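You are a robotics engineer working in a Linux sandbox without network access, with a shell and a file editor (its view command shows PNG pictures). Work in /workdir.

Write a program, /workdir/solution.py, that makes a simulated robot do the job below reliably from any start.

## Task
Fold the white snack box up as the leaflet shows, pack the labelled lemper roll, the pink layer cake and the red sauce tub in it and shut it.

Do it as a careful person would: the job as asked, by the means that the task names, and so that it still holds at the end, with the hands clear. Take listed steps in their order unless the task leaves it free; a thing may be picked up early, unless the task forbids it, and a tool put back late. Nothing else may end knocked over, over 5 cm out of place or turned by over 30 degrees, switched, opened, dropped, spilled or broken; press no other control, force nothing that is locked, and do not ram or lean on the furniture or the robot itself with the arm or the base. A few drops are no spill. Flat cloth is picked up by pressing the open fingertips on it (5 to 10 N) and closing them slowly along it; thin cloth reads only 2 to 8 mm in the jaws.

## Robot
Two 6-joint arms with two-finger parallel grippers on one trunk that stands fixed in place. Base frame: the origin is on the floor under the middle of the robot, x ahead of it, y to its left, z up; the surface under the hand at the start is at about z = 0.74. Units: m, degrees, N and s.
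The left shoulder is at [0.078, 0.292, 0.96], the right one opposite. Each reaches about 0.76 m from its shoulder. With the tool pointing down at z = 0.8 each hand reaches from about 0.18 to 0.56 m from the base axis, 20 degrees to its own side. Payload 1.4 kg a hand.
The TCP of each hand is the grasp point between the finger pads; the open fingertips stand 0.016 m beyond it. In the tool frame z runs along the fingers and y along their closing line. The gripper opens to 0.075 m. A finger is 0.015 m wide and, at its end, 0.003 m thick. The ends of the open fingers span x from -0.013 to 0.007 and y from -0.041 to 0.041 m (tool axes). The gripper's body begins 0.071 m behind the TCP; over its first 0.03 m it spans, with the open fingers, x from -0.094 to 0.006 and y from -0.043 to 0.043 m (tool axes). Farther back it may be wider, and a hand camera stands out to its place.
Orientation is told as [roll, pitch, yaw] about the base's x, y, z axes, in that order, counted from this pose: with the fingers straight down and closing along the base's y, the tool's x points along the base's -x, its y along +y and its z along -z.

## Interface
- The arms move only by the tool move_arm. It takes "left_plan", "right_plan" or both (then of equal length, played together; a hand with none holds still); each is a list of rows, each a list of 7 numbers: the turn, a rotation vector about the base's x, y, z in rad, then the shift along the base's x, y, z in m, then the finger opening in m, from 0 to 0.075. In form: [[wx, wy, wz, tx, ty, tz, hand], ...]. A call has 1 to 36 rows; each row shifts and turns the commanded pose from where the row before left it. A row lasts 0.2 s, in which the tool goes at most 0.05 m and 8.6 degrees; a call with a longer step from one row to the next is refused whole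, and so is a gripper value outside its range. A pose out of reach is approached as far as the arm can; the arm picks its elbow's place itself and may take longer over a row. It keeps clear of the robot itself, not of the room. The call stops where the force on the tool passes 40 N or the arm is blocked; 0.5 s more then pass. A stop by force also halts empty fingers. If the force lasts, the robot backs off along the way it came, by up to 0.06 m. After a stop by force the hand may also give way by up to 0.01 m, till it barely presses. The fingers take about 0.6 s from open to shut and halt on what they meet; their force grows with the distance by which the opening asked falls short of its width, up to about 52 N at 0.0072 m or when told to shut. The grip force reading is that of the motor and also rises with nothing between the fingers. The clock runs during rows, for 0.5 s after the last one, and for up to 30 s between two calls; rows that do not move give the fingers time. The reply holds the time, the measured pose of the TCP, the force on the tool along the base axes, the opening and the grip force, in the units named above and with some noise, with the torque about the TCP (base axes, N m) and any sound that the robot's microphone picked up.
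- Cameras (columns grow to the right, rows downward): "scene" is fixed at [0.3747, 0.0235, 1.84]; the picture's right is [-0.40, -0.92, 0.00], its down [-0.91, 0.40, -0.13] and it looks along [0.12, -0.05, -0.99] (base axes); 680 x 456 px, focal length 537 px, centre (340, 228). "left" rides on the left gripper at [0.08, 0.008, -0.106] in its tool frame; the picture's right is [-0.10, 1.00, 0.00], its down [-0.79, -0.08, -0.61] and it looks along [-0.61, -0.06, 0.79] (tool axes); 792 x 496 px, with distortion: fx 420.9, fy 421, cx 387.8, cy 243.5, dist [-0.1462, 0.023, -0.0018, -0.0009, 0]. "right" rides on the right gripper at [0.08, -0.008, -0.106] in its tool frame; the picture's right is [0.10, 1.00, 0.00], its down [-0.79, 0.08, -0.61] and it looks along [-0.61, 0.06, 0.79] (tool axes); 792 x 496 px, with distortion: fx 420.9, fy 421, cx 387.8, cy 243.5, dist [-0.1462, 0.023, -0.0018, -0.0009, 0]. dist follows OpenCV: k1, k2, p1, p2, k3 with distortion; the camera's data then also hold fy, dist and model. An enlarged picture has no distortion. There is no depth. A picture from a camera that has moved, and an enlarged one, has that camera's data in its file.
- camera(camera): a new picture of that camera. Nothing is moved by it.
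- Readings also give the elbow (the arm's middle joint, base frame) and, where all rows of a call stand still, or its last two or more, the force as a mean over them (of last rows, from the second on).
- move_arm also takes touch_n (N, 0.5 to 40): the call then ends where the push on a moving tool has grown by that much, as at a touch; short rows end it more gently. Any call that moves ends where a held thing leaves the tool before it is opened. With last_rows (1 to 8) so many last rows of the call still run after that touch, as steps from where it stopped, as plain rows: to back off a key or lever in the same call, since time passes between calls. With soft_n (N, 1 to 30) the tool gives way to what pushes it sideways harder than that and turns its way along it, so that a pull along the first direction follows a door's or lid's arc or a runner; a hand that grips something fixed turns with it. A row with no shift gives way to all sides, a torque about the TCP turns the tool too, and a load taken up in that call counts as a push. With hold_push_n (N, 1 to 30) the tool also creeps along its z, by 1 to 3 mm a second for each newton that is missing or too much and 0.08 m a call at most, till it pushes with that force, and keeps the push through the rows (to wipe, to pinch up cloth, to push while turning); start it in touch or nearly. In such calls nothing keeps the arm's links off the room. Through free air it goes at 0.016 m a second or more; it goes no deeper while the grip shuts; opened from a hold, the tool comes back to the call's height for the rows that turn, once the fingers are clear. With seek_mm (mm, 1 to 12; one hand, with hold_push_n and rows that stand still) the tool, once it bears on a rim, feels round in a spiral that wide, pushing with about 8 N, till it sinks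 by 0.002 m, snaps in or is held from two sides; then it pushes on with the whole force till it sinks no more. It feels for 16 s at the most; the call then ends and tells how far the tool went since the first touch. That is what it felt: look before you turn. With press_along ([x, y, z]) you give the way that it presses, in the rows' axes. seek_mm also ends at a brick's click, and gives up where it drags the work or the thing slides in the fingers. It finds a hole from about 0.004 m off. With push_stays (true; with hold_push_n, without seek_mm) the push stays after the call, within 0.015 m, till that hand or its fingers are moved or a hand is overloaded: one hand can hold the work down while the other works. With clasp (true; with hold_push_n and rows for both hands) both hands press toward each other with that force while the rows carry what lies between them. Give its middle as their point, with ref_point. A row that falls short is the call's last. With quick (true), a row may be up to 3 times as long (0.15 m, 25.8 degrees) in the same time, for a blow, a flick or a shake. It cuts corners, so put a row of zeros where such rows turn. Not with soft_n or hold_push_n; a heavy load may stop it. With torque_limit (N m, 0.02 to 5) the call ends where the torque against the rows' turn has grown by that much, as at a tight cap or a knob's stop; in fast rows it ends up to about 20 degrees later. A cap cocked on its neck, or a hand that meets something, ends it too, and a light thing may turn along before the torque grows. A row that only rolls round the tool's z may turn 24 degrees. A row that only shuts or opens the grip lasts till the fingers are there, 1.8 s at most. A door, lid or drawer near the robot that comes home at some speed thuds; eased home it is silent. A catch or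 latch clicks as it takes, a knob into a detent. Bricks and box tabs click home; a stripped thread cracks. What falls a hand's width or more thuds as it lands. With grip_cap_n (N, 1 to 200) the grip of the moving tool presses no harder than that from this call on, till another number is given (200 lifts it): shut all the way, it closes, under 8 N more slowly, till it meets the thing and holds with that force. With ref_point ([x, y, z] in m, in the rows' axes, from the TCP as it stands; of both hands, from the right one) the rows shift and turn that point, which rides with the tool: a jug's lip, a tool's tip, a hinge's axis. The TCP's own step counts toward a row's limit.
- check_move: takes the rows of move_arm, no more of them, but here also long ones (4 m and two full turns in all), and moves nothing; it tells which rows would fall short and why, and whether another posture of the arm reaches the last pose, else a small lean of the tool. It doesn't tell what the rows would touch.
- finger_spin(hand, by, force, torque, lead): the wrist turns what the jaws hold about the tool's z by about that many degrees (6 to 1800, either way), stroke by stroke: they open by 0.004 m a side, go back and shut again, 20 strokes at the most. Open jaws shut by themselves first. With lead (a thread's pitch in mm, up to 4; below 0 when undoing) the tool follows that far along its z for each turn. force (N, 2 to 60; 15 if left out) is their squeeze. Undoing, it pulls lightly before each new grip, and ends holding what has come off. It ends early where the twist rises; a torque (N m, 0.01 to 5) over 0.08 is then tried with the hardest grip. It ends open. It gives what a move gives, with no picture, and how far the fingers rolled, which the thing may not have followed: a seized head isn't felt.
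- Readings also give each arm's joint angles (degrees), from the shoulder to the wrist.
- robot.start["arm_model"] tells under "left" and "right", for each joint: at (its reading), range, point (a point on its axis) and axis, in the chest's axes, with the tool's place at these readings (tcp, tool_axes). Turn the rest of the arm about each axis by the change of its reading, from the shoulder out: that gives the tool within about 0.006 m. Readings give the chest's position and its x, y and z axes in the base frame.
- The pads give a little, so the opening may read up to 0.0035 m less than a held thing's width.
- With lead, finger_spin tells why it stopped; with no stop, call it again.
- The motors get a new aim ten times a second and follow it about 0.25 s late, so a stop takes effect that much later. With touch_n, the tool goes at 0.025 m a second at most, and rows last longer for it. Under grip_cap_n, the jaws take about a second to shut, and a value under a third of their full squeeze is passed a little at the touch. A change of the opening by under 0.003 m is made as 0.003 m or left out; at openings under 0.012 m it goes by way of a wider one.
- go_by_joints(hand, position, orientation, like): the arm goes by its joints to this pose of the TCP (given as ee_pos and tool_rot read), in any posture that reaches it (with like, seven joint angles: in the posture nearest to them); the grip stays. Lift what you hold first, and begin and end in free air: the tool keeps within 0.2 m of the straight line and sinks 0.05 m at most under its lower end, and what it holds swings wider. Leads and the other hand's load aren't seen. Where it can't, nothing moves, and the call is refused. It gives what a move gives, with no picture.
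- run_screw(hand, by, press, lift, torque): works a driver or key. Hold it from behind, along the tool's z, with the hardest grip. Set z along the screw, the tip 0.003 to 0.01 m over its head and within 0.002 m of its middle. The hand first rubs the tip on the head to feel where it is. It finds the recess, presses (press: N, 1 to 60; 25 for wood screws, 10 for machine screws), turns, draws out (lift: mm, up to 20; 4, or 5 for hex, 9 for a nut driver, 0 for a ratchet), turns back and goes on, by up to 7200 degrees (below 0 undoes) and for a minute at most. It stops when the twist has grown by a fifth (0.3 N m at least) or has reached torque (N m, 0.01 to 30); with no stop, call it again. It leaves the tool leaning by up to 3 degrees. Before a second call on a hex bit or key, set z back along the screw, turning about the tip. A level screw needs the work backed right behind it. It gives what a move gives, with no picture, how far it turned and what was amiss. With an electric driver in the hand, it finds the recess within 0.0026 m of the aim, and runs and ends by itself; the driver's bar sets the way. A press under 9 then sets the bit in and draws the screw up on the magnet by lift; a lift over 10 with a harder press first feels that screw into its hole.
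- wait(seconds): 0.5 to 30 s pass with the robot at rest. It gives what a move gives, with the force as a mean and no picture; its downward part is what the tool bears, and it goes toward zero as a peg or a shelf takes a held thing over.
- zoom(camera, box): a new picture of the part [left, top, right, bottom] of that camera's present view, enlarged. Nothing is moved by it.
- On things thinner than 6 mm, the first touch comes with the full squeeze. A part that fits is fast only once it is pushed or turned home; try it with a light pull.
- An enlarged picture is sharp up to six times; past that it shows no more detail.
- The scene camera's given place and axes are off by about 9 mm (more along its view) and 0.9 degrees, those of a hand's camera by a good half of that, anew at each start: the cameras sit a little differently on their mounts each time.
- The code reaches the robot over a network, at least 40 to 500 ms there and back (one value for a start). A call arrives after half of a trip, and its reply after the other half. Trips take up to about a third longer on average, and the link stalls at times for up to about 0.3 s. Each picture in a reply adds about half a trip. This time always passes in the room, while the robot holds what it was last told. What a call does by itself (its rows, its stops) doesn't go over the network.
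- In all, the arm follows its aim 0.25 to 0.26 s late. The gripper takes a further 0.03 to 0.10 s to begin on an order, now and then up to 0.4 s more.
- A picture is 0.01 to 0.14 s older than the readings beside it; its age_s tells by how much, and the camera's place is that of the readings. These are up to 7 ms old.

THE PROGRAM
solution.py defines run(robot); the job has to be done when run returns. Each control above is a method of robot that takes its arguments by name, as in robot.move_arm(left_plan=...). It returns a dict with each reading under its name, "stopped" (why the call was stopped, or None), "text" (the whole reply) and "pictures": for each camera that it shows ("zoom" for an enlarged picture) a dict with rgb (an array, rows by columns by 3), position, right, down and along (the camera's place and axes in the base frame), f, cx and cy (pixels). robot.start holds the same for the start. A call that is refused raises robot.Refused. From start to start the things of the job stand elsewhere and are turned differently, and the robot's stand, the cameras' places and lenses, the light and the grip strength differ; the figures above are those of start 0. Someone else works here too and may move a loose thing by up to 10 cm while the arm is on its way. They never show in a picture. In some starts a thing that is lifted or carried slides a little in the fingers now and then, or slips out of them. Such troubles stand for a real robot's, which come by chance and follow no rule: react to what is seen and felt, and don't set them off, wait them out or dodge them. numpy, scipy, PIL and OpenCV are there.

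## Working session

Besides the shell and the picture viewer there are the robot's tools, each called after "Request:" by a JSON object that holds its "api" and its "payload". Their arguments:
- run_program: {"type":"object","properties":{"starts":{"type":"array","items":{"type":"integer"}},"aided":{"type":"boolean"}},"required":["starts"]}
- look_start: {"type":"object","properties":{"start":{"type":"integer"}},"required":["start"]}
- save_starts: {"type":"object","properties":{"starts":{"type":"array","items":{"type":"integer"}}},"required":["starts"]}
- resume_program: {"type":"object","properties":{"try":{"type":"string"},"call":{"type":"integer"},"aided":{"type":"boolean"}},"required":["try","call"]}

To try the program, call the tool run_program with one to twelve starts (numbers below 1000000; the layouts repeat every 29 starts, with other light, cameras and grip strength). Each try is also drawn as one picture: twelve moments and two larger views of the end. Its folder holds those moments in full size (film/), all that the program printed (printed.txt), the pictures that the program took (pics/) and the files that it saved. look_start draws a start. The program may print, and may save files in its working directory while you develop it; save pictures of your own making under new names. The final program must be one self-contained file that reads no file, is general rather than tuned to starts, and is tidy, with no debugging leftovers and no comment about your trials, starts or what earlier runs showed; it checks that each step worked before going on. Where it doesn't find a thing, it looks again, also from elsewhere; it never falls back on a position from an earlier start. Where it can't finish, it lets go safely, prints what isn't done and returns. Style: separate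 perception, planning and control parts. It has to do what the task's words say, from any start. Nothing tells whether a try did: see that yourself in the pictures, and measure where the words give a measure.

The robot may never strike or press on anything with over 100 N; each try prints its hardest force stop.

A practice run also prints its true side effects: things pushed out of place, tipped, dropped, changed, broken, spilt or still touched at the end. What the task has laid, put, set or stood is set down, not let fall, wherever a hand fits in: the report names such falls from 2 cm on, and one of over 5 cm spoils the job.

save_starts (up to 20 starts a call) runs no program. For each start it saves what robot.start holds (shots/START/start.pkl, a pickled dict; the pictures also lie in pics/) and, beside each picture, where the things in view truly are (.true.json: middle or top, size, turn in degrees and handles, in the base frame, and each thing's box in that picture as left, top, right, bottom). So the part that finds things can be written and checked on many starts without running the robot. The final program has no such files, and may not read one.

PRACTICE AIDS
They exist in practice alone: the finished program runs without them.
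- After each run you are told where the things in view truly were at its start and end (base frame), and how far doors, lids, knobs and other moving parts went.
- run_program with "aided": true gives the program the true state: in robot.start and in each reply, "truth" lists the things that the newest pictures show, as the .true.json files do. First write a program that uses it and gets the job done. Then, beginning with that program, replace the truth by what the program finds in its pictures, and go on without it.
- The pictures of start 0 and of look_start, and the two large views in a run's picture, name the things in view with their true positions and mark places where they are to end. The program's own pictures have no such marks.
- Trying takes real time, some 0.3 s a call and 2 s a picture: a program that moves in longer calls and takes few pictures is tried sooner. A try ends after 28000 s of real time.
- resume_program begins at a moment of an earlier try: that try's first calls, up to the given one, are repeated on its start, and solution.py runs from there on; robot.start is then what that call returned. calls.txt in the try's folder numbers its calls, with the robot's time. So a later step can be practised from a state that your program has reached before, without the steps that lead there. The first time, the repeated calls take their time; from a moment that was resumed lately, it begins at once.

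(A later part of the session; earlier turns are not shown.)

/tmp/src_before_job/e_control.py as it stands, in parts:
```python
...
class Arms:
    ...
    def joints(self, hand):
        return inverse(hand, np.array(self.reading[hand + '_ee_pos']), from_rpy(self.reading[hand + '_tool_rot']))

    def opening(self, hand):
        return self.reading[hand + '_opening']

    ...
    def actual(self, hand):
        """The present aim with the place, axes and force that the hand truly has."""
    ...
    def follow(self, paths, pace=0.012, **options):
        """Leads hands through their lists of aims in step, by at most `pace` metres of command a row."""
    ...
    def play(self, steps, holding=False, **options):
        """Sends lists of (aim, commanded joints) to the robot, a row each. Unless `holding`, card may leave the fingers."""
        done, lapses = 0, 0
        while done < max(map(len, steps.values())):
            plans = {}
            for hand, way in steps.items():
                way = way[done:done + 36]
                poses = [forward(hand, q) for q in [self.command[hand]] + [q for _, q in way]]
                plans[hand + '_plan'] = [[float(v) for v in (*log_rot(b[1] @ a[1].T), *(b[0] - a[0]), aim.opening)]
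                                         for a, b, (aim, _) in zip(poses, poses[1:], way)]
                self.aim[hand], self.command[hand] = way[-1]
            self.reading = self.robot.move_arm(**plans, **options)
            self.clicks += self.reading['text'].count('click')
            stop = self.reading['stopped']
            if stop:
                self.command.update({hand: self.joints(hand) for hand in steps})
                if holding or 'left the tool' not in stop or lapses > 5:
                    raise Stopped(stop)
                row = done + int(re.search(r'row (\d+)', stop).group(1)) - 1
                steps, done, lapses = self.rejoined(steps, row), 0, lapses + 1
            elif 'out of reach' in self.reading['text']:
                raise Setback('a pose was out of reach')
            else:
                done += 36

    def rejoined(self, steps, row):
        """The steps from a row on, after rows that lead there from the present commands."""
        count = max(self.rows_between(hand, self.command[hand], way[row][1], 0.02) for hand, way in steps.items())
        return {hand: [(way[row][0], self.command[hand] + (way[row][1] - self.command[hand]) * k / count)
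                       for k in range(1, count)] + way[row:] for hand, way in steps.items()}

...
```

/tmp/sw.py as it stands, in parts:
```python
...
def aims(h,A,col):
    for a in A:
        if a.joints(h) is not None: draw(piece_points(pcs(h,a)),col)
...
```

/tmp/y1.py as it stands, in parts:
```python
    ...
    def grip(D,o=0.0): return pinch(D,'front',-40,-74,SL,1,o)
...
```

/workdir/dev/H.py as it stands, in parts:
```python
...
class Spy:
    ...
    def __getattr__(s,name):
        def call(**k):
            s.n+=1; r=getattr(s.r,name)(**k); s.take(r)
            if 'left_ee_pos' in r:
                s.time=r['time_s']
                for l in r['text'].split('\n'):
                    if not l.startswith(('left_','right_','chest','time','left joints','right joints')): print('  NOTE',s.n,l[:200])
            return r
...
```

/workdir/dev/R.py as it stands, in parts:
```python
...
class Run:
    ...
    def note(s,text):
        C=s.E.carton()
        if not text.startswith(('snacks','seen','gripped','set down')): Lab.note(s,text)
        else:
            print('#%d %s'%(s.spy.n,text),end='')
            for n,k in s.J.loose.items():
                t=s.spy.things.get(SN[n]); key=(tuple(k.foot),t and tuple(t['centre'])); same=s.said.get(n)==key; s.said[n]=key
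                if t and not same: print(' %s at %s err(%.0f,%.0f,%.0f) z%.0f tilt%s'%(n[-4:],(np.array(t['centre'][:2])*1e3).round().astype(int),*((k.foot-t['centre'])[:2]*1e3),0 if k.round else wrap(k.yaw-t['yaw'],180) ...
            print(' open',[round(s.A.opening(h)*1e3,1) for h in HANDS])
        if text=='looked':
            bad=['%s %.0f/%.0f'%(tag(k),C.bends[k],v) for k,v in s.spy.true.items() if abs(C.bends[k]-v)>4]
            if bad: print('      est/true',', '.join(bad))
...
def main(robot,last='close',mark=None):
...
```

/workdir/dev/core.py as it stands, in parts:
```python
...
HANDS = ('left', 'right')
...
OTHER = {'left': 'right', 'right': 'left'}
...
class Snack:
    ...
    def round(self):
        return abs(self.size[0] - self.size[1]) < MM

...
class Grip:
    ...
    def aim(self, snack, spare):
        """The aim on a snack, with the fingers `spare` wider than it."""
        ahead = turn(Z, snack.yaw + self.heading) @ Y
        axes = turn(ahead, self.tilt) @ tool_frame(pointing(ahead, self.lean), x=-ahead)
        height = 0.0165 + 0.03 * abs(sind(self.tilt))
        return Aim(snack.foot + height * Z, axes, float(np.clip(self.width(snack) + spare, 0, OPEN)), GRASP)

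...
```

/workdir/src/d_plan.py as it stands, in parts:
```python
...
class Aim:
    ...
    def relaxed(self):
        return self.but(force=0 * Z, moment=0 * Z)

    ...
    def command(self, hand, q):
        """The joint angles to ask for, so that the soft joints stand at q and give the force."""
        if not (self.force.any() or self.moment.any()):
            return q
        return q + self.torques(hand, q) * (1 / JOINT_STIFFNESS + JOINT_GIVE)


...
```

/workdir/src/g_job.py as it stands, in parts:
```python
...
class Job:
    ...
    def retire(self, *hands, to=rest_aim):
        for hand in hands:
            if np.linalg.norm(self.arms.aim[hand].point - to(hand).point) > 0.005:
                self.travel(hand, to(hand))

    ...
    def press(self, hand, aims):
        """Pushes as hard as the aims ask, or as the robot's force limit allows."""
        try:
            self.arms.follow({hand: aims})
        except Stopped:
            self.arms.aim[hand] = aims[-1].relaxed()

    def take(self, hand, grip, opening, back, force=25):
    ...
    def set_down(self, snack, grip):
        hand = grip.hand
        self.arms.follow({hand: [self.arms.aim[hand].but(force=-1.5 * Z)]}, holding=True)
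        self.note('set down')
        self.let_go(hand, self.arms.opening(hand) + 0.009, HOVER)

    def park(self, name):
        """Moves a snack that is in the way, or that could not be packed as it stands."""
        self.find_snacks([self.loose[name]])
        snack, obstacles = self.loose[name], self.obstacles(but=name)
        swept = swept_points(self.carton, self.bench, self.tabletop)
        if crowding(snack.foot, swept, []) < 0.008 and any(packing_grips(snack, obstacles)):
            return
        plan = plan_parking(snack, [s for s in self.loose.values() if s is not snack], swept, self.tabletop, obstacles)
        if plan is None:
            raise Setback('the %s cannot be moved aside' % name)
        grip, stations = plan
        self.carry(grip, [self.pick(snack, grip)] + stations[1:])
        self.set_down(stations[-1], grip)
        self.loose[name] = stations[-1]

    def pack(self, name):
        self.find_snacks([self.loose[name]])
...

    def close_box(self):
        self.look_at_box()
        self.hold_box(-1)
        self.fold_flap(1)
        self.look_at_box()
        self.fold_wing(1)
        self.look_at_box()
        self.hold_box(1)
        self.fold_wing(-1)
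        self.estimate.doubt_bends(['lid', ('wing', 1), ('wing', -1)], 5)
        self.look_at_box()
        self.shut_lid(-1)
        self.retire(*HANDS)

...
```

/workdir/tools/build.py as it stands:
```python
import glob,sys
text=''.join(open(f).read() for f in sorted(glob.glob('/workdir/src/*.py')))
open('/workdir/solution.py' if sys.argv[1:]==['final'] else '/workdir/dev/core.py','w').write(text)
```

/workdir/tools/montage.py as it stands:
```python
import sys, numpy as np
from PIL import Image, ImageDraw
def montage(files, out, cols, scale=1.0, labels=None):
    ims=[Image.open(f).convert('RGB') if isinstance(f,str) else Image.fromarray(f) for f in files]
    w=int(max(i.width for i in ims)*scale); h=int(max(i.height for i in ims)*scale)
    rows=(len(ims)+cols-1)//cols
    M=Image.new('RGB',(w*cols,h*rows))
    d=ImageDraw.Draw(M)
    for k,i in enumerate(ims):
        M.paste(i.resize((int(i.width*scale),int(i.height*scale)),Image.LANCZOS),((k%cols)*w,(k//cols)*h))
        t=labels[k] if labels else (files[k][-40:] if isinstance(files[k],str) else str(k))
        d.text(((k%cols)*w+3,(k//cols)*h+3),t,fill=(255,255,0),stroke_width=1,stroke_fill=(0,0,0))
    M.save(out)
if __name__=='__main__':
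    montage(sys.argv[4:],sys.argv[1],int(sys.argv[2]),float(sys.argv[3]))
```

Request:
{"api": "resume_program", "payload": {"try": "runs/066_start1", "call": 145, "aided": true}}

```text
start 1: the program ran to its end; ended at 494 s after 67 calls; force stops 1, the hardest at 40 N; side effects: none; picture: runs/067_start1/film.png
truly, at the start (base frame, m): white snack box middle [0.511, -0.169, 0.741], turned -15.0 degrees; labelled lemper roll middle [0.362, 0.315, 0.757], turned 37.0 degrees; white snack box inside top [0.512, -0.165, 0.743], turned -15.0 degrees; pink layer cake middle [0.5, 0.241, 0.751], turned 10.0 degrees; red sauce tub middle [0.418, -0.35, 0.753], turned 137.0 degrees; white snack box left front ear middle [0.369, -0.227, 0.741], turned to -0.0 degrees (shut 90.0, open 0.0); white snack box left wall top middle [0.35, -0.126, 0.741], turned to 0.0 degrees (shut 90.0, open 0.0); white snack box left inner wall middle [0.316, -0.117, 0.741], turned to 0.0 degrees (shut 90.0, open 0.0); white snack box left outer wall middle [0.384, -0.135, 0.741], turned to 0.0 degrees (shut 90.0, open 0.0); white snack box front wall middle [0.487, -0.26, 0.741], turned to 0.0 degrees (shut 90.0, open 0.0); white snack box left back ear middle [0.417, -0.048, 0.741], turned to 0.0 degrees (shut 90.0, open 0.0); white snack box left lid wing middle [0.452, 0.04, 0.741], turned to 0.0 degrees (shut 90.0, open 0.0); white snack box back wall middle [0.535, -0.078, 0.741], turned to -0.0 degrees (shut 90.0, open 0.0); white snack box right front ear middle [0.605, -0.29, 0.741], turned to -0.0 degrees (shut 90.0, open 0.0); white snack box right outer wall middle [0.637, -0.203, 0.741], turned to 0.0 degrees (shut 90.0, open 0.0); white snack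 box lid middle [0.559, 0.011, 0.741], turned to -0.0 degrees (shut 90.0, open 0.0)
truly, at the end (base frame, m): white snack box middle [0.44, -0.014, 0.741], turned -94.0 degrees; labelled lemper roll middle [0.366, 0.257, 0.757], turned 137.0 degrees; white snack box inside top [0.444, -0.014, 0.743], turned -94.0 degrees; pink layer cake middle [0.569, 0.321, 0.751], turned 92.0 degrees; red sauce tub middle [0.391, -0.407, 0.753], turned 31.0 degrees; white snack box left outer wall middle [0.447, 0.085, 0.774], turned to 89.6 degrees (shut 90.0, open 0.0); white snack box left wall top middle [0.447, 0.081, 0.807], turned to 89.0 degrees (shut 90.0, open 0.0); white snack box left inner wall middle [0.446, 0.078, 0.775], turned to 90.4 degrees (shut 90.0, open 0.0); white snack box left back ear middle [0.481, 0.079, 0.773], turned to 89.5 degrees (shut 90.0, open 0.0); white snack box left lid wing middle [0.51, 0.093, 0.867], turned to 1.4 degrees (shut 90.0, open 0.0); white snack box front wall middle [0.378, -0.009, 0.774], turned to 89.3 degrees (shut 90.0, open 0.0); white snack box back wall middle [0.502, -0.018, 0.774], turned to 89.3 degrees (shut 90.0, open 0.0); white snack box lid middle [0.503, -0.018, 0.866], turned to -0.2 degrees (shut 90.0, open 0.0); white snack box tuck flap middle [0.504, -0.018, 0.955], turned to 0.5 degrees (shut 90.0, open 0.0); white snack box right inner wall middle [0.433, -0.105, 0.774], turned to 89.3 degrees (shut 90.0, open 0.0); white snack box right wall top middle [0.433, -0.108, 0.807], turned to 90.1 degrees (shut 90.0, open 0.0)
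truly, parts that move: white snack box left front ear turns from 90 (shut) to 0 (open) degrees: -0 at the start, -0 to 91.2 on the way, 89.5 at the end; white snack box left wall top turns from 90 (shut) to 0 (open) degrees: 0 at the start, 0 to 90.7 on the way, 89 at the end; white snack box left inner wall turns from 90 (shut) to 0 (open) degrees: 0 at the start, 0 to 119.9 on the way, 90.4 at the end; white snack box left outer wall turns from 90 (shut) to 0 (open) degrees: 0 at the start, 0 to 90.4 on the way, 89.6 at the end; white snack box front wall turns from 90 (shut) to 0 (open) degrees: 0 at the start, -4.4 to 117 on the way, 89.3 at the end; white snack box left back ear turns from 90 (shut) to 0 (open) degrees: 0 at the start, -1 to 116.2 on the way, 89.5 at the end; white snack box left lid wing turns from 90 (shut) to 0 (open) degrees: 0 at the start, 0 to 1.5 on the way, 1.4 at the end; white snack box back wall turns from 90 (shut) to 0 (open) degrees: -0 at the start, -0 to 138.8 on the way, 89.3 at the end
FAILED in pack at call 211: Setback('the lemper roll is not in the fingers') | front=89.3 back=89.3 fe+=89.5 be+=89.5? o+=89.6? r+=90.1? i+=89.3? w+=1.3? fe-=89.5 be-=89.5 o-=89.6 r-=89.0 i-=90.4 w-=1.4
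```

```bash
cd /workdir && sed -n '/clicks 2/,$p' runs/067_start1/log.txt | tail -32 | cut -c1-170; ls runs/067_start1/pics | grep png | tail -14 | tr '\n' ' '
```

```text
  NOTE 186 stops so far: 1, the hardest at 40 N
#187 seen 0.69 open [75.0, 75.0]
  NOTE 188 stops so far: 1, the hardest at 40 N
#189 seen 0.27 roll at [366 257] err(-5,103,-3) z0 tilt0 open [75.0, 75.0]
Trying again: the lemper roll is not where it was
  NOTE 190 stops so far: 1, the hardest at 40 N
  NOTE 191 stops so far: 1, the hardest at 40 N
#192 snacks [0.83] roll at [366 257] err(4,4,0) z0 tilt0 open [75.0, 75.0]
[5s 0.71 w264]#193 looked box d(8,-9,-1) | 
  NOTE 194 stops so far: 1, the hardest at 40 N
#195 seen 0.70 open [75.0, 75.0]
  NOTE 196 stops so far: 1, the hardest at 40 N
#197 seen 0.80 roll at [366 257] err(5,5,4) z0 tilt0 open [75.0, 75.0]
  NOTE 198 stops so far: 1, the hardest at 40 N
  NOTE 199 stops so far: 1, the hardest at 40 N
  NOTE 200 stops so far: 1, the hardest at 40 N
#200 gripped roll at [366 257] err(6,9,5) z0 tilt0 open [0.0, 75.0]
Trying again: the lemper roll is not in the fingers
  NOTE 201 stops so far: 1, the hardest at 40 N
  NOTE 202 stops so far: 1, the hardest at 40 N
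#203 snacks [0.83] roll at [366 257] err(4,5,1) z0 tilt0 open [75.0, 75.0]
[6s 0.71 w266]#204 looked box d(8,-9,-1) | 
  NOTE 205 stops so far: 1, the hardest at 40 N
#206 seen 0.72 open [75.0, 75.0]
  NOTE 207 stops so far: 1, the hardest at 40 N
#208 seen 0.80 roll at [366 257] err(6,6,5) z0 tilt0 open [75.0, 75.0]
  NOTE 209 stops so far: 1, the hardest at 40 N
  NOTE 210 stops so far: 1, the hardest at 40 N
  NOTE 211 stops so far: 1, the hardest at 40 N
#211 gripped roll at [366 257] err(6,9,4) z0 tilt0 open [0.0, 75.0]
check_grip:1899 < pick:1894 < pack:1935 < persist:1748 Setback('the lemper roll is not in the fingers')
#212 failed l(-256,-60,49)F(-4,4,-18)o0 box d(8,-9,-1) | 
206_zoom.png 224_zoom.png 225_zoom.png 227_left.png 229_left.png 232_zoom.png 233_zoom.png 235_left.png 237_left.png 244_zoom.png 245_zoom.png 247_left.png 249_left.png 253_scene.png 
```

```bash
cd /workdir && rm -f view/a.png && ls runs/067_start1/film | tr '\n' ' '; python3 tools/montage.py view/a.png 2 0.7 runs/067_start1/pics/249_left.png runs/067_start1/pics/253_scene.png $(ls runs/067_start1/film/*.png | tail -2); tail -5 runs/067_start1/calls.txt | cut -c1-300
```

```text
00_0s.png 01_29s.png 02_51s.png 03_72s.png 04_95s.png 05_132s.png 06_167s.png 07_214s.png 08_279s.png 09_334s.png 10_422s.png 11_494s.png 208 485.0 s camera
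209 486.6 s move_arm
210 488.8 s move_arm
211 493.5 s move_arm
212 493.8 s camera
```

View /workdir/view/a.png

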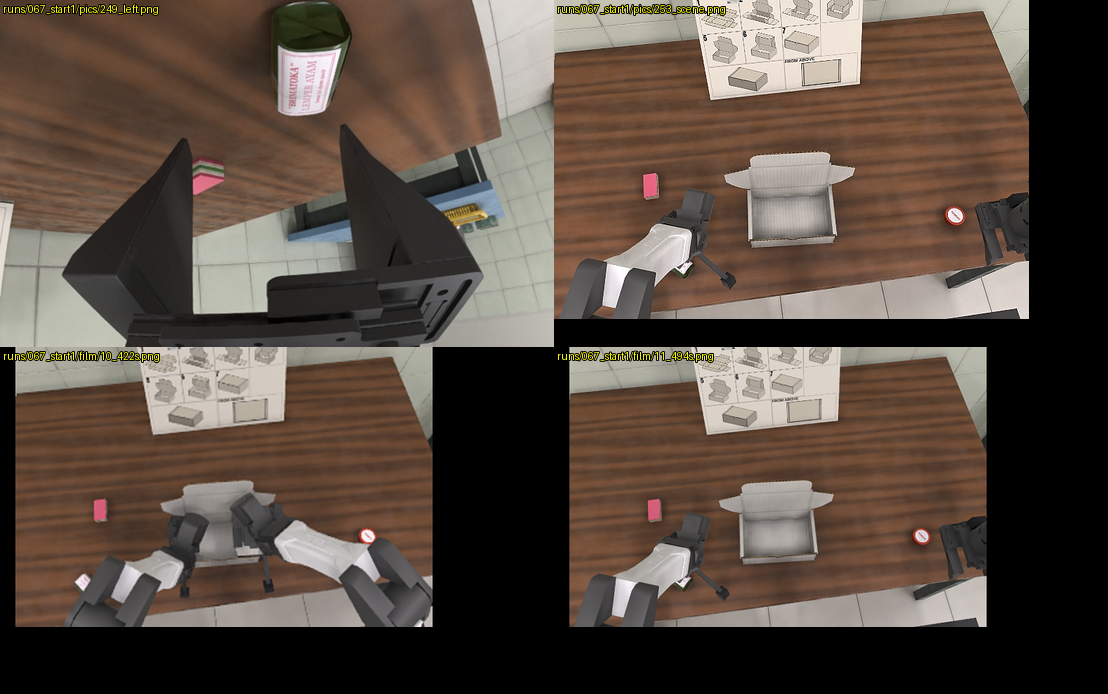

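```bash
cd /workdir && grep -h "stopped in" runs/0[3-6]*/printed.txt runs/06*/log.txt | sed 's/NOTE [0-9]*//; s/row [0-9]*/row N/' | cut -c1-260 | sort | uniq -c; grep -B3 -A3 "left the tool" runs/05[0-4]*/printed.txt | cut -c1-220 | head -30; grep -B3 -A4 "passed its limit" runs/067_start1/log.txt | cut -c1-200
```

```text
      1    stopped in row N (left hand): the arm was blocked (hand on something outside); the commanded pose is now the measured one
      2    stopped in row N (left hand): the held thing left the tool; the commanded pose is now the measured one
      2    stopped in row N (right hand): the arm was blocked; the commanded pose is now the measured one
      3    stopped in row N (right hand): the force on the tool passed its limit at 40 N (the readings are from after the stop); the commanded pose is now the measured one
      1 FAILED in sides at call 175: Stopped('stopped in row N (right hand): the force on the tool passed its limit at 40 N (the readings are from after the stop); the commanded pose is now the measured one') | front=89.2? back=88.5 fe+=89.5 be+=89.5 o+=89.6 r+=88.0 i
      1 FAILED in slide at call 50: Stopped('stopped in row N (left hand): the arm was blocked (hand on something outside); the commanded pose is now the measured one') | 
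      1 core.Setback: the arm was held up: stopped in row N (left hand): the held thing left the tool; the commanded pose is now the measured one
      1 core.Setback: the arm was held up: stopped in row N (right hand): the force on the tool passed its limit at 40 N (the readings are from after the stop); the commanded pose is now the measured one
      2 core.Stopped: stopped in row N (right hand): the arm was blocked; the commanded pose is now the measured one
      1 play:1605 < follow:1567 < bring_blank:1927 Stopped('stopped in row N (left hand): the arm was blocked (hand on something outside); the commanded pose is now the measured one')
      1 play:1605 < follow:1567 < roll_side_wall:2089 < roll_side_walls:2019 Stopped('stopped in row N (right hand): the force on the tool passed its limit at 40 N (the readings are from after the stop); the commanded pose is now the measured one')
runs/050_start28/printed.txt-#106 closed l(-81,23,27)F(-2,1,1)o32 r(66,-62,13)F(-0,-0,-8)o2 box d(7,-1,-0) | o-=88.8 r-=60.6 i-=95.2
runs/050_start28/printed.txt-[-95.  -43.4  67.3]
runs/050_start28/printed.txt-#107 press 0 l(-89,-45,73)F(-0,4,-5)o17 r(66,-62,13)F(-0,-0,-8)o2 box d(7,-0,-1) | o-=89.5 i-=109.8
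runs/050_start28/printed.txt:  NOTE 108 stopped in row 2 (left hand): the held thing left the tool; the commanded pose is now the measured one
runs/050_start28/printed.txt-#109 press 4 l(-92,-44,69)F(-0,1,-6)o11 r(65,-59,14)F(-0,-0,-8)o2 box d(6,1,-0) | back=82.4 be-=89.8 o-=90.2 r-=61.6 i-=116.5
runs/050_start28/printed.txt-#110 press 8 l(-92,-44,69)F(-0,1,-9)o11 r(65,-59,14)F(-0,-0,-8)o2 box d(6,1,-0) | r-=63.3 i-=114.8
runs/050_start28/printed.txt-#111 press 12 l(-91,-43,69)F(-1,1,-13)o11 r(65,-59,14)F(-0,-0,-8)o2 box d(6,1,-0) | r-=64.9 i-=113.3
#177 squeeze l(-98,-36,66)F(0,-0,-7)o9 r(88,-29,76)F(-0,3,-21)o9 box d(-2,-2,0) | r+=71.1 i+=109.0
  NOTE 178 heard: click, click
  NOTE 178 stops so far: 1, the hardest at 40 N
  NOTE 178 stopped in row 2 (right hand): the force on the tool passed its limit at 40 N (the readings are from after the stop); the commanded pose is now the measured one
#178 press l(-98,-33,68)F(0,-1,-7)o9 r(90,-35,65)F(0,0,0)o18 box d(-1,0,0) | back=88.3 r+=90.9 i+=88.4 o-=89.8
  NOTE 179 stops so far: 1, the hardest at 40 N
#179 clicks 2 l(-98,-33,68)F(0,-1,-7)o9 r(90,-33,67)F(1,1,-8)o9 box d(-0,-1,0) | back=88.9 i+=89.5
  NOTE 180 stops so far: 1, the hardest at 40 N
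```

```bash
cd /workdir && python3 - <<'EOF'
p='src/e_control.py'; s=open(p).read()
s=s.replace('''                self.command.update({hand: self.joints(hand) for hand in steps})
                if holding''','''                idle = {hand: [(self.aim[hand], self.command[hand])] * max(map(len, steps.values())) for hand in HANDS}
                self.command = {hand: self.joints(hand) for hand in HANDS}
                if holding''')
s=s.replace("steps, done, lapses = self.rejoined(steps, row), 0, lapses + 1","steps, done, lapses = self.rejoined({**idle, **steps}, row), 0, lapses + 1")
s=s.replace('''        """Sends lists of (aim, commanded joints) to the robot, a row each. Unless `holding`, card may leave the fingers."""''','''        """Sends lists of (aim, commanded joints) to the robot, a row each. Unless `holding`, card may leave the fingers.
        Any stop makes the measured poses the commands of both hands."""''')
open(p,'w').write(s)
p='src/g_job.py'; s=open(p).read()
s=s.replace('''            self.arms.aim[hand] = aims[-1].relaxed()
''','''            self.arms.follow({hand: [aims[-1].relaxed()], OTHER[hand]: [self.arms.aim[OTHER[hand]]]})
''')
open(p,'w').write(s)
p='dev/H.py'; s=open(p).read()
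s=s.replace("('left_','right_','chest','time',","('left_','right_','chest','time','stops so far',")
open(p,'w').write(s)
p='dev/R.py'; s=open(p).read()
s=s.replace("print(' open',[round(s.A.opening(h)*1e3,1) for h in HANDS])","print(' open',[round(s.A.opening(h)*1e3,1) for h in HANDS],'lag',*[((s.A.actual(h).point-s.A.aim[h].point)*1e3).round() for h in HANDS])")
open(p,'w').write(s)
EOF
python3 tools/build.py
```

```text
(no output)
```

Request:
{"api": "resume_program", "payload": {"try": "runs/066_start1", "call": 145, "aided": true}}

```text
start 1: the program ran to its end; ended at 531 s after 87 calls; force stops 0; side effects: none; picture: runs/068_start1/film.png
truly, at the start (base frame, m): white snack box middle [0.511, -0.169, 0.741], turned -15.0 degrees; labelled lemper roll middle [0.362, 0.315, 0.757], turned 37.0 degrees; white snack box inside top [0.512, -0.165, 0.743], turned -15.0 degrees; pink layer cake middle [0.5, 0.241, 0.751], turned 10.0 degrees; red sauce tub middle [0.418, -0.35, 0.753], turned 137.0 degrees; white snack box left front ear middle [0.369, -0.227, 0.741], turned to -0.0 degrees (shut 90.0, open 0.0); white snack box left wall top middle [0.35, -0.126, 0.741], turned to 0.0 degrees (shut 90.0, open 0.0); white snack box left inner wall middle [0.316, -0.117, 0.741], turned to 0.0 degrees (shut 90.0, open 0.0); white snack box left outer wall middle [0.384, -0.135, 0.741], turned to 0.0 degrees (shut 90.0, open 0.0); white snack box front wall middle [0.487, -0.26, 0.741], turned to 0.0 degrees (shut 90.0, open 0.0); white snack box left back ear middle [0.417, -0.048, 0.741], turned to 0.0 degrees (shut 90.0, open 0.0); white snack box left lid wing middle [0.452, 0.04, 0.741], turned to 0.0 degrees (shut 90.0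, open 0.0); white snack box back wall middle [0.535, -0.078, 0.741], turned to -0.0 degrees (shut 90.0, open 0.0); white snack box right front ear middle [0.605, -0.29, 0.741], turned to -0.0 degrees (shut 90.0, open 0.0); white snack box right outer wall middle [0.637, -0.203, 0.741], turned to 0.0 degrees (shut 90.0, open 0.0); white snack box lid middle [0.559, 0.011, 0.741], turned to -0.0 degrees (shut 90.0, open 0.0)
truly, at the end (base frame, m): white snack box middle [0.436, -0.004, 0.741], turned -92.0 degrees; labelled lemper roll middle [0.436, 0.046, 0.76], turned 90.0 degrees; pink layer cake middle [0.435, -0.002, 0.754], turned 95.0 degrees; red sauce tub middle [0.435, -0.052, 0.756], turned 28.0 degrees; white snack box left wall top middle [0.439, 0.091, 0.807], turned to 89.6 degrees (shut 90.0, open 0.0); white snack box front wall middle [0.374, -0.002, 0.774], turned to 89.4 degrees (shut 90.0, open 0.0); white snack box left outer wall middle [0.439, 0.094, 0.774], turned to 89.6 degrees (shut 90.0, open 0.0); white snack box right wall top middle [0.432, -0.099, 0.806], turned to 92.8 degrees (shut 90.0, open 0.0); white snack box left inner wall middle [0.439, 0.087, 0.775], turned to 89.8 degrees (shut 90.0, open 0.0); white snack box right inner wall middle [0.432, -0.096, 0.774], turned to 86.6 degrees (shut 90.0, open 0.0); white snack box right outer wall middle [0.432, -0.103, 0.774], turned to 89.6 degrees (shut 90.0, open 0.0); white snack box left lid wing middle [0.504, 0.104, 0.867], turned to 1.4 degrees (shut 90.0, open 0.0); white snack box back wall middle [0.498, -0.007, 0.774], turned to 89.2 degrees (shut 90.0, open 0.0); white snack box lid middle [0.5, -0.007, 0.866], turned to -1.1 degrees (shut 90.0, open 0.0); white snack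 box right lid wing middle [0.495, -0.118, 0.867], turned to 1.3 degrees (shut 90.0, open 0.0); white snack box tuck flap middle [0.503, -0.007, 0.955], turned to 0.5 degrees (shut 90.0, open 0.0)
truly, parts that move: white snack box left front ear turns from 90 (shut) to 0 (open) degrees: -0 at the start, -0 to 90.9 on the way, 89.5 at the end; white snack box left wall top turns from 90 (shut) to 0 (open) degrees: 0 at the start, 0 to 90.8 on the way, 89.6 at the end; white snack box left inner wall turns from 90 (shut) to 0 (open) degrees: 0 at the start, 0 to 118 on the way, 89.8 at the end; white snack box left outer wall turns from 90 (shut) to 0 (open) degrees: 0 at the start, 0 to 90.3 on the way, 89.6 at the end; white snack box front wall turns from 90 (shut) to 0 (open) degrees: 0 at the start, 0 to 90.1 on the way, 89.4 at the end; white snack box left back ear turns from 90 (shut) to 0 (open) degrees: 0 at the start, 0 to 91.6 on the way, 89.5 at the end; white snack box left lid wing turns from 90 (shut) to 0 (open) degrees: 0 at the start, 0 to 1.5 on the way, 1.4 at the end; white snack box back wall turns from 90 (shut) to 0 (open) degrees: -0 at the start, -0 to 89.3 on the way, 89.2 at the end
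FAILED in close at call 231: Setback('a pose was out of reach') | front=89.4 back=89.2 lid=-1.1 fe+=89.5? be+=89.5? o+=89.6 r+=92.8 i+=86.6 w+=1.3 fe-=89.5? be-=89.5? o-=89.6 r-=89.6 i-=89.8 w-=1.4
```

```bash
cd /workdir && sed -n '/MARK sides/,$p' runs/068_start1/log.txt | cut -c1-230; grep -A8 "tucked" runs/068_start1/log.txt | tail -9 | cut -c1-170
```

```text
MARK sides 180 t=436
#181 snacks [0.79] roll at [357 352] err(2,4,0) z0 tilt0 cake at [569 321] err(3,11,2) z0 tilt0  tub at [ 391 -407] err(21,3,0) z0 tilt0 open [74.6, 75.0] lag [-2. -1. -4.] [ 1.  2. -2.]
[4s 0.66 w225]#182 looked box d(7,-9,-1) | r+=92.8 o-=89.6 r-=89.6
      est/true i+ 91/87
#184 seen 0.82 roll at [365 272] err(-6,84,-4) z0 tilt0 open [74.6, 75.0] lag [ 3. -1.  1.] [ 1.  2. -0.]
Trying again: the lemper roll is not where it was
#187 snacks [0.84] roll at [366 257] err(5,4,1) z0 tilt0 open [74.6, 75.0] lag [-1. -1. -2.] [ 1.  2. -0.]
[5s 0.71 w265]#188 looked box d(7,-9,-1) | 
      est/true i+ 91/87
#190 seen 0.83 open [74.6, 75.0] lag [ 3. -1.  1.] [ 1.  2. -0.]
#192 seen 0.84 roll at [366 257] err(7,7,2) z0 tilt0 open [74.6, 75.0] lag [ 3. -3.  2.] [ 1.  2. -0.]
#195 gripped roll at [367 256] err(7,9,1) z0 tilt1 open [32.0, 75.0] lag [ 1. -2.  0.] [ 1.  1. -0.]
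#197 set down roll at [435  41] err(-61,224,47) z4 tilt3 open [31.8, 75.0] lag [-0. -2.  0.] [ 1.  1. -0.]
   packed lemper roll [-51.    0.2  20. ] 0
#201 snacks [0.85] cake at [569 321] err(1,8,1) z0 tilt0 open [74.8, 75.0] lag [ 4. -1. -1.] [1. 1. 0.]
[6s 0.74 w265]#202 looked box d(7,-9,-1) | 
      est/true i+ 91/87
#204 seen 0.74 open [69.0, 75.0] lag [-1.  1. -3.] [ 1.  1. -0.]
#206 seen 0.70 cake at [569 321] err(1,10,1) z0 tilt0 open [69.0, 75.0] lag [-3. -0. -2.] [ 1.  1. -0.]
#209 gripped cake at [569 320] err(2,12,1) z0 tilt0 open [28.1, 75.0] lag [ 2. -1.  0.] [ 1.  1. -0.]
#212 set down cake at [433  -9] err(138,341,-2) z3 tilt0 open [28.1, 75.0] lag [-2. -3.  1.] [ 1.  1. -0.]
   packed layer cake [ 0.  0. 14.] 0
#216 snacks [0.91]  tub at [ 391 -407] err(20,8,0) z0 tilt0 open [75.0, 75.0] lag [2. 1. 0.] [ 1.  1. -0.]
[7s 0.74 w266]#217 looked box d(7,-9,-1) | 
      est/true i+ 91/87
#219 seen 0.86 open [75.0, 75.0] lag [2. 1. 0.] [2. 0. 3.]
#221 seen 0.79  tub at [ 391 -407] err(20,8,0) z0 tilt0 open [75.0, 75.0] lag [2. 1. 0.] [-3.  3.  0.]
#224 gripped  tub at [ 392 -405] err(21,5,0) z0 tilt0 open [75.0, 45.7] lag [2. 1. 0.] [-0.  2.  1.]
#227 set down  tub at [434 -53] err(-21,-347,0) z3 tilt0 open [75.0, 45.7] lag [ 1.  1. -0.] [-2.  4.  2.]
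   packed sauce tub [48.   0.7 16. ] 0
MARK pack 229 t=526
[8s 0.64 w181]#230 looked r(37,-31,73)F(0,-0,1)o55 box d(7,-11,-1) | lid=-1.1
      est/true i+ 91/87
  NOTE 231 left hand out of reach, approached as far as the arm can: row 10 (row 10: the arm would meet the other arm; short by 0.007 m and 1.0 degrees)
play:1629 < swing:1597 < travel:1766 < take:1789 < hold_box:2024 < close_box:2054 Setback('a pose was out of reach')
#232 failed l(-136,-66,130)F(11,5,-11)o30 r(37,-31,73)F(0,-0,1)o55 box d(7,-11,-1) | 
#170 tucked l(-98,-36,66)F(0,0,-7)o9 r(80,35,24)F(1,1,1)o24 box d(0,-4,0) | fe+=89.5 be+=89.5 o+=89.1 r+=94.0 i+=68.6
#172 shut 35 l(-98,-36,66)F(0,0,-7)o9 r(87,36,25)F(1,1,-1)o9 box d(-1,-3,0) | o+=90.0 r+=69.7 i+=110.3
#174 squeeze l(-98,-36,66)F(0,-0,-7)o9 r(88,-27,77)F(-0,3,-21)o9 box d(-1,-3,0) | 
  NOTE 175 heard: click, click
#175 press l(-98,-36,66)F(0,-0,-7)o9 r(93,-32,67)F(1,0,-26)o13 box d(-1,-3,0) | r+=93.9 i+=86.5
#176 clicks 2 l(-98,-36,66)F(0,-0,-7)o9 r(89,-33,67)F(1,1,-8)o9 box d(-1,-3,0) | back=88.7
MARK sides 180 t=436
#181 snacks [0.79] roll at [357 352] err(2,4,0) z0 tilt0 cake at [569 321] err(3,11,2) z0 tilt0  tub at [ 391 -407] err(21,3,0) z0 tilt0 open [74.6, 75.0] lag [-2. -1. -4
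[4s 0.66 w225]#182 looked box d(7,-9,-1) | r+=92.8 o-=89.6 r-=89.6
```

```bash
cd /workdir && python3 - <<'EOF'
p='src/g_job.py'; s=open(p).read()
s=s.replace('''        self.set_down(stations[-1], grip)
        del self.loose[name]
''','''        self.set_down(stations[-1], grip)
        del self.loose[name]
        self.retire(grip.hand)
''')
s=s.replace('''    def close_box(self):
''','''    def close_box(self):
        self.retire(*HANDS)
''')
open(p,'w').write(s)
EOF
python3 tools/build.py; cat > solution.py <<'EOF'
import sys; sys.path.insert(0,'/workdir/dev')
from R import main
def run(robot): main(robot,'close')
EOF
```

```text
(no output)
```

Request:
{"api": "run_program", "payload": {"starts": [1,3,8,20], "aided": true}}

```text
start 1: the program ran to its end; ended at 567 s after 246 calls; force stops 2, the hardest at 40 N; side effects: sb box left side is still touched; sb box left inner is still touched; sb box flap is still touched; sb box left roll is still touched; picture: runs/069_start1/film.png
truly, at the start (base frame, m): white snack box middle [0.511, -0.169, 0.741], turned -15.0 degrees; labelled lemper roll middle [0.362, 0.315, 0.757], turned 37.0 degrees; white snack box inside top [0.512, -0.165, 0.743], turned -15.0 degrees; pink layer cake middle [0.5, 0.241, 0.751], turned 10.0 degrees; red sauce tub middle [0.418, -0.35, 0.753], turned 137.0 degrees; white snack box left front ear middle [0.369, -0.227, 0.741], turned to -0.0 degrees (shut 90.0, open 0.0); white snack box left wall top middle [0.35, -0.126, 0.741], turned to 0.0 degrees (shut 90.0, open 0.0); white snack box left inner wall middle [0.316, -0.117, 0.741], turned to 0.0 degrees (shut 90.0, open 0.0); white snack box left outer wall middle [0.384, -0.135,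 0.741], turned to 0.0 degrees (shut 90.0, open 0.0); white snack box front wall middle [0.487, -0.26, 0.741], turned to 0.0 degrees (shut 90.0, open 0.0); white snack box left back ear middle [0.417, -0.048, 0.741], turned to 0.0 degrees (shut 90.0, open 0.0); white snack box left lid wing middle [0.452, 0.04, 0.741], turned to 0.0 degrees (shut 90.0, open 0.0); white snack box back wall middle [0.535, -0.078, 0.741], turned to -0.0 degrees (shut 90.0, open 0.0); white snack box right front ear middle [0.605, -0.29, 0.741], turned to -0.0 degrees (shut 90.0, open 0.0); white snack box right outer wall middle [0.637, -0.203, 0.741], turned to 0.0 degrees (shut 90.0, open 0.0); white snack box lid middle [0.559, 0.011, 0.741], turned to -0.0 degrees (shut 90.0, open 0.0)
truly, at the end (base frame, m): white snack box middle [0.423, -0.009, 0.741], turned -92.0 degrees; labelled lemper roll middle [0.422, 0.043, 0.76], turned 90.0 degrees; white snack box inside top [0.427, -0.009, 0.743], turned -92.0 degrees; pink layer cake middle [0.425, -0.005, 0.754], turned 95.0 degrees; red sauce tub middle [0.423, -0.063, 0.756], turned 26.0 degrees; white snack box left outer wall middle [0.426, 0.089, 0.774], turned to 89.6 degrees (shut 90.0, open 0.0); white snack box left inner wall middle [0.426, 0.083, 0.775], turned to 91.3 degrees (shut 90.0, open 0.0); white snack box left wall top middle [0.426, 0.086, 0.807], turned to 89.2 degrees (shut 90.0, open 0.0); white snack box left front ear middle [0.392, 0.087, 0.773], turned to 89.5 degrees (shut 90.0, open 0.0); white snack box back wall middle [0.484, -0.011, 0.774], turned to 89.3 degrees (shut 90.0, open 0.0); white snack box left lid wing middle [0.489, 0.1, 0.867], turned to -0.2 degrees (shut 90.0, open 0.0); white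 snack box front wall middle [0.361, -0.007, 0.774], turned to 89.4 degrees (shut 90.0, open 0.0); white snack box lid middle [0.485, -0.011, 0.866], turned to 0.4 degrees (shut 90.0, open 0.0); white snack box right lid wing middle [0.481, -0.122, 0.867], turned to 1.3 degrees (shut 90.0, open 0.0); white snack box right inner wall middle [0.419, -0.1, 0.775], turned to 90.3 degrees (shut 90.0, open 0.0); white snack box tuck flap middle [0.458, -0.01, 0.935], turned to 71.9 degrees (shut 90.0, open 0.0)
truly, parts that move: white snack box left front ear turns from 90 (shut) to 0 (open) degrees: -0 at the start, -0 to 91.2 on the way, 89.5 at the end; white snack box left wall top turns from 90 (shut) to 0 (open) degrees: 0 at the start, 0 to 90.3 on the way, 89.2 at the end; white snack box left inner wall turns from 90 (shut) to 0 (open) degrees: 0 at the start, 0 to 113.8 on the way, 91.3 at the end; white snack box left outer wall turns from 90 (shut) to 0 (open) degrees: 0 at the start, 0 to 90.3 on the way, 89.6 at the end; white snack box front wall turns from 90 (shut) to 0 (open) degrees: 0 at the start, -4.1 to 116.7 on the way, 89.4 at the end; white snack box left back ear turns from 90 (shut) to 0 (open) degrees: 0 at the start, -1.2 to 118.4 on the way, 89.5 at the end; white snack box left lid wing turns from 90 (shut) to 0 (open) degrees: 0 at the start, -0.2 to 1.5 on the way, -0.2 at the end; white snack box back wall turns from 90 (shut) to 0 (open) degrees: -0 at the start, -0 to 138.8 on the way, 89.3 at the end
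FAILED in close at call 245: Setback('a pose was out of reach') | front=89.4 back=89.3 flap=71.9 fe+=89.5 be+=89.5? o+=89.6 r+=89.0 i+=90.3 w+=1.3 fe-=89.5? be-=89.5? o-=89.6? r-=89.2? i-=91.3?

start 3: the program ran to its end; ended at 757 s after 284 calls; force stops 0; side effects: none; picture: runs/069_start3/film.png
truly, at the start (base frame, m): white snack box middle [0.321, -0.121, 0.741], turned -111.0 degrees; labelled lemper roll middle [0.46, 0.319, 0.757], turned -119.0 degrees; white snack box inside top [0.325, -0.122, 0.743], turned -111.0 degrees; pink layer cake middle [0.229, 0.192, 0.751], turned -141.0 degrees; red sauce tub middle [0.331, -0.39, 0.753], turned 122.0 degrees; white snack box left inner wall middle [0.395, 0.067, 0.741], turned to 0.0 degrees (shut 90.0, open 0.0); white snack box left front ear middle [0.28, 0.027, 0.741], turned to -0.0 degrees (shut 90.0, open 0.0); white snack box left wall top middle [0.382, 0.034, 0.741], turned to 0.0 degrees (shut 90.0, open 0.0); white snack box left outer wall middle [0.369, 0.001, 0.741], turned to 0.0 degrees (shut 90.0, open 0.0); white snack box right back ear middle [0.363, -0.269, 0.741], turned to 0.0 degrees (shut 90.0, open 0.0); white snack box right outer wall middle [0.273, -0.243, 0.741], turned to 0.0 degrees (shut 90.0, open 0.0); white snack box right wall top middle [0.26, -0.276, 0.741], turned to 0.0 degrees (shut 90.0, open 0.0); white snack box back wall middle [0.409, -0.155, 0.741], turned to -0.0 degrees (shut 90.0, open 0.0); white snack box right inner wall middle [0.247, -0.309, 0.741], turned to 0.0 degrees (shut 90.0, open 0.0); white snack box right lid wing middle [0.455, -0.293, 0.741], turned to 0.0 degrees (shut 90.0, open 0.0); white snack box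 right front ear middle [0.19, -0.201, 0.741], turned to -0.0 degrees (shut 90.0, open 0.0)
truly, at the end (base frame, m): white snack box middle [0.307, -0.023, 0.741], turned -58.0 degrees; labelled lemper roll middle [0.285, 0.027, 0.76], turned -57.0 degrees; white snack box inside top [0.311, -0.021, 0.743], turned -58.0 degrees; pink layer cake middle [0.316, -0.013, 0.754], turned -52.0 degrees; red sauce tub middle [0.337, -0.065, 0.756], turned -147.0 degrees; white snack box right wall top middle [0.357, -0.105, 0.807], turned to 83.1 degrees (shut 90.0, open 0.0); white snack box right lid wing middle [0.365, -0.086, 0.855], turned to 97.9 degrees (shut 90.0, open 0.0); white snack box right outer wall middle [0.359, -0.107, 0.774], turned to 89.6 degrees (shut 90.0, open 0.0); white snack box right inner wall middle [0.355, -0.101, 0.775], turned to 96.2 degrees (shut 90.0, open 0.0); white snack box left lid wing middle [0.278, 0.056, 0.855], turned to 98.6 degrees (shut 90.0, open 0.0); white snack box tuck flap middle [0.299, -0.028, 0.925], turned to 56.6 degrees (shut 90.0, open 0.0); white snack box left wall top middle [0.257, 0.058, 0.807], turned to 87.8 degrees (shut 90.0, open 0.0); white snack box front wall middle [0.255, -0.056, 0.774], turned to 90.1 degrees (shut 90.0, open 0.0); white snack box left outer wall middle [0.256, 0.061, 0.774], turned to 89.6 degrees (shut 90.0, open 0.0); white snack box left inner wall middle [0.259, 0.054, 0.775], turned to 91.6 degrees (shut 90.0, open 0.0); white snack box lid middle [0.341, -0.003, 0.863], turned to 19.0 degrees (shut 90.0, open 0.0)
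truly, parts that move: white snack box left inner wall turns from 90 (shut) to 0 (open) degrees: 0 at the start, 0 to 110 on the way, 91.6 at the end; white snack box left front ear turns from 90 (shut) to 0 (open) degrees: -0 at the start, -0 to 90.8 on the way, 89.5 at the end; white snack box left wall top turns from 90 (shut) to 0 (open) degrees: 0 at the start, 0 to 92.4 on the way, 87.8 at the end; white snack box left outer wall turns from 90 (shut) to 0 (open) degrees: 0 at the start, -1.7 to 90.3 on the way, 89.6 at the end; white snack box right back ear turns from 90 (shut) to 0 (open) degrees: 0 at the start, -0.1 to 117.1 on the way, 89.5 at the end; white snack box right outer wall turns from 90 (shut) to 0 (open) degrees: 0 at the start, 0 to 90.3 on the way, 89.6 at the end; white snack box right wall top turns from 90 (shut) to 0 (open) degrees: 0 at the start, 0 to 84.1 on the way, 83.1 at the end; white snack box back wall turns from 90 (shut) to 0 (open) degrees: -0 at the start, -0 to 139.1 on the way, 91.2 at the end
ok |

start 8: the program ran to its end; ended at 637 s after 301 calls; force stops 1, the hardest at 40 N; side effects: none; picture: runs/069_start8/film.png
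truly, at the start (base frame, m): white snack box middle [0.346, -0.155, 0.741], turned -89.0 degrees; labelled lemper roll middle [0.389, 0.161, 0.757], turned 149.0 degrees; white snack box inside top [0.35, -0.155, 0.743], turned -89.0 degrees; pink layer cake middle [0.448, 0.078, 0.751], turned -124.0 degrees; red sauce tub middle [0.282, -0.449, 0.753], turned -166.0 degrees; white snack box right inner wall middle [0.35, -0.357, 0.741], turned to 0.0 degrees (shut 90.0, open 0.0); white snack box right wall top middle [0.35, -0.322, 0.741], turned to 0.0 degrees (shut 90.0, open 0.0); white snack box right outer wall middle [0.349, -0.286, 0.741], turned to 0.0 degrees (shut 90.0, open 0.0); white snack box right back ear middle [0.441, -0.276, 0.741], turned to 0.0 degrees (shut 90.0, open 0.0); white snack box right front ear middle [0.256, -0.279, 0.741], turned to -0.0 degrees (shut 90.0, open 0.0); white snack box left front ear middle [0.251, -0.035, 0.741], turned to -0.0 degrees (shut 90.0, open 0.0); white snack box left inner wall middle [0.342, 0.047, 0.741], turned to 0.0 degrees (shut 90.0, open 0.0); white snack box left wall top middle [0.343, 0.012, 0.741], turned to 0.0 degrees (shut 90.0, open 0.0); white snack box left outer wall middle [0.344, -0.024, 0.741], turned to 0.0 degrees (shut 90.0, open 0.0); white snack box right lid wing middle [0.536, -0.263, 0.741], turned to 0.0 degrees (shut 90.0, open 0.0); white snack box back wall middle [0.44, -0.153, 0.741], turned to -0.0 degrees (shut 90.0, open 0.0)
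truly, at the end (base frame, m): white snack box middle [0.299, -0.019, 0.741], turned -59.0 degrees; labelled lemper roll middle [0.284, 0.032, 0.76], turned -59.0 degrees; white snack box inside top [0.302, -0.017, 0.743], turned -59.0 degrees; pink layer cake middle [0.305, -0.01, 0.754], turned -55.0 degrees; red sauce tub middle [0.323, -0.064, 0.756], turned -57.0 degrees; white snack box right front ear middle [0.319, -0.118, 0.773], turned to 89.5 degrees (shut 90.0, open 0.0); white snack box right wall top middle [0.348, -0.101, 0.807], turned to 87.9 degrees (shut 90.0, open 0.0); white snack box right lid wing middle [0.361, -0.085, 0.857], turned to 87.1 degrees (shut 90.0, open 0.0); white snack box left lid wing middle [0.271, 0.063, 0.857], turned to 95.1 degrees (shut 90.0, open 0.0); white snack box right outer wall middle [0.35, -0.103, 0.774], turned to 89.6 degrees (shut 90.0, open 0.0); white snack box right inner wall middle [0.346, -0.097, 0.775], turned to 91.5 degrees (shut 90.0, open 0.0); white snack box left wall top middle [0.249, 0.062, 0.807], turned to 87.8 degrees (shut 90.0, open 0.0); white snack box right back ear middle [0.377, -0.083, 0.772], turned to 89.6 degrees (shut 90.0, open 0.0); white snack box left outer wall middle [0.248, 0.065, 0.774], turned to 89.6 degrees (shut 90.0, open 0.0); white snack box tuck flap middle [0.295, -0.021, 0.927], turned to 58.8 degrees (shut 90.0, open 0.0); white snack box left inner wall middle [0.251, 0.059, 0.775], turned to 91.5 degrees (shut 90.0, open 0.0)
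truly, parts that move: white snack box right inner wall turns from 90 (shut) to 0 (open) degrees: 0 at the start, 0 to 109.6 on the way, 91.5 at the end; white snack box right wall top turns from 90 (shut) to 0 (open) degrees: 0 at the start, 0 to 90.3 on the way, 87.9 at the end; white snack box right outer wall turns from 90 (shut) to 0 (open) degrees: 0 at the start, -1.9 to 89.9 on the way, 89.6 at the end; white snack box right back ear turns from 90 (shut) to 0 (open) degrees: 0 at the start, -2.4 to 107 on the way, 89.6 at the end; white snack box right front ear turns from 90 (shut) to 0 (open) degrees: -0 at the start, -0 to 91.1 on the way, 89.5 at the end; white snack box left front ear turns from 90 (shut) to 0 (open) degrees: -0 at the start, -0 to 90.9 on the way, 89.5 at the end; white snack box left inner wall turns from 90 (shut) to 0 (open) degrees: 0 at the start, -0.1 to 119 on the way, 91.5 at the end; white snack box left wall top turns from 90 (shut) to 0 (open) degrees: 0 at the start, 0 to 89.9 on the way, 87.8 at the end
ok |

start 20: the program ran to its end; ended at 616 s after 284 calls; force stops 0; side effects: none; picture: runs/069_start20/film.png
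truly, at the start (base frame, m): white snack box middle [0.429, -0.056, 0.741], turned -113.0 degrees; labelled lemper roll middle [0.552, 0.339, 0.757], turned 153.0 degrees; white snack box inside top [0.433, -0.057, 0.743], turned -113.0 degrees; pink layer cake middle [0.463, 0.274, 0.751], turned 41.0 degrees; red sauce tub middle [0.489, -0.52, 0.753], turned -9.0 degrees; white snack box left front ear middle [0.392, 0.093, 0.741], turned to -0.0 degrees (shut 90.0, open 0.0); white snack box right front ear middle [0.296, -0.132, 0.741], turned to -0.0 degrees (shut 90.0, open 0.0); white snack box left wall top middle [0.494, 0.098, 0.741], turned to 0.0 degrees (shut 90.0, open 0.0); white snack box left inner wall middle [0.508, 0.13, 0.741], turned to 0.0 degrees (shut 90.0, open 0.0); white snack box left outer wall middle [0.48, 0.065, 0.741], turned to 0.0 degrees (shut 90.0, open 0.0); white snack box right outer wall middle [0.378, -0.176, 0.741], turned to 0.0 degrees (shut 90.0, open 0.0); white snack box right wall top middle [0.363, -0.209, 0.741], turned to 0.0 degrees (shut 90.0, open 0.0); white snack box front wall middle [0.343, -0.019, 0.741], turned to 0.0 degrees (shut 90.0, open 0.0); white snack box right inner wall middle [0.35, -0.242, 0.741], turned to 0.0 degrees (shut 90.0, open 0.0); white snack box right back ear middle [0.466, -0.205, 0.741], turned to 0.0 degrees (shut 90.0, open 0.0); white snack box left back ear middle [0.562, 0.021, 0.741], turned to 0.0 degrees (shut 90.0, open 0.0)
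truly, at the end (base frame, m): white snack box middle [0.296, -0.024, 0.741], turned -58.0 degrees; labelled lemper roll middle [0.282, 0.032, 0.76], turned 119.0 degrees; white snack box inside top [0.3, -0.022, 0.743], turned -58.0 degrees; pink layer cake middle [0.306, -0.012, 0.754], turned 127.0 degrees; red sauce tub middle [0.331, -0.06, 0.756], turned 31.0 degrees; white snack box right front ear middle [0.317, -0.123, 0.773], turned to 89.5 degrees (shut 90.0, open 0.0); white snack box right wall top middle [0.346, -0.105, 0.807], turned to 89.5 degrees (shut 90.0, open 0.0); white snack box right lid wing middle [0.355, -0.087, 0.855], turned to 95.6 degrees (shut 90.0, open 0.0); white snack box right outer wall middle [0.348, -0.108, 0.774], turned to 89.6 degrees (shut 90.0, open 0.0); white snack box right inner wall middle [0.344, -0.102, 0.775], turned to 89.9 degrees (shut 90.0, open 0.0); white snack box left lid wing middle [0.266, 0.057, 0.855], turned to 95.0 degrees (shut 90.0, open 0.0); white snack box left back ear middle [0.274, 0.074, 0.772], turned to 89.6 degrees (shut 90.0, open 0.0); white snack box tuck flap middle [0.288, -0.029, 0.925], turned to 58.1 degrees (shut 90.0, open 0.0); white snack box left outer wall middle [0.244, 0.06, 0.774], turned to 89.6 degrees (shut 90.0, open 0.0); white snack box front wall middle [0.244, -0.057, 0.774], turned to 89.6 degrees (shut 90.0, open 0.0); white snack box left inner wall middle [0.248, 0.054, 0.774], turned to 88.4 degrees (shut 90.0, open 0.0)
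truly, parts that move: white snack box left front ear turns from 90 (shut) to 0 (open) degrees: -0 at the start, -0.5 to 92.8 on the way, 89.5 at the end; white snack box right front ear turns from 90 (shut) to 0 (open) degrees: -0 at the start, -0 to 90.9 on the way, 89.5 at the end; white snack box left wall top turns from 90 (shut) to 0 (open) degrees: 0 at the start, 0 to 98.2 on the way, 92.2 at the end; white snack box left inner wall turns from 90 (shut) to 0 (open) degrees: 0 at the start, 0 to 109.8 on the way, 88.4 at the end; white snack box left outer wall turns from 90 (shut) to 0 (open) degrees: 0 at the start, -1.8 to 90.2 on the way, 89.6 at the end; white snack box right outer wall turns from 90 (shut) to 0 (open) degrees: 0 at the start, 0 to 90.3 on the way, 89.6 at the end; white snack box right wall top turns from 90 (shut) to 0 (open) degrees: 0 at the start, -0.1 to 90.7 on the way, 89.5 at the end; white snack box front wall turns from 90 (shut) to 0 (open) degrees: 0 at the start, -5.1 to 116.8 on the way, 89.6 at the end
ok |
```

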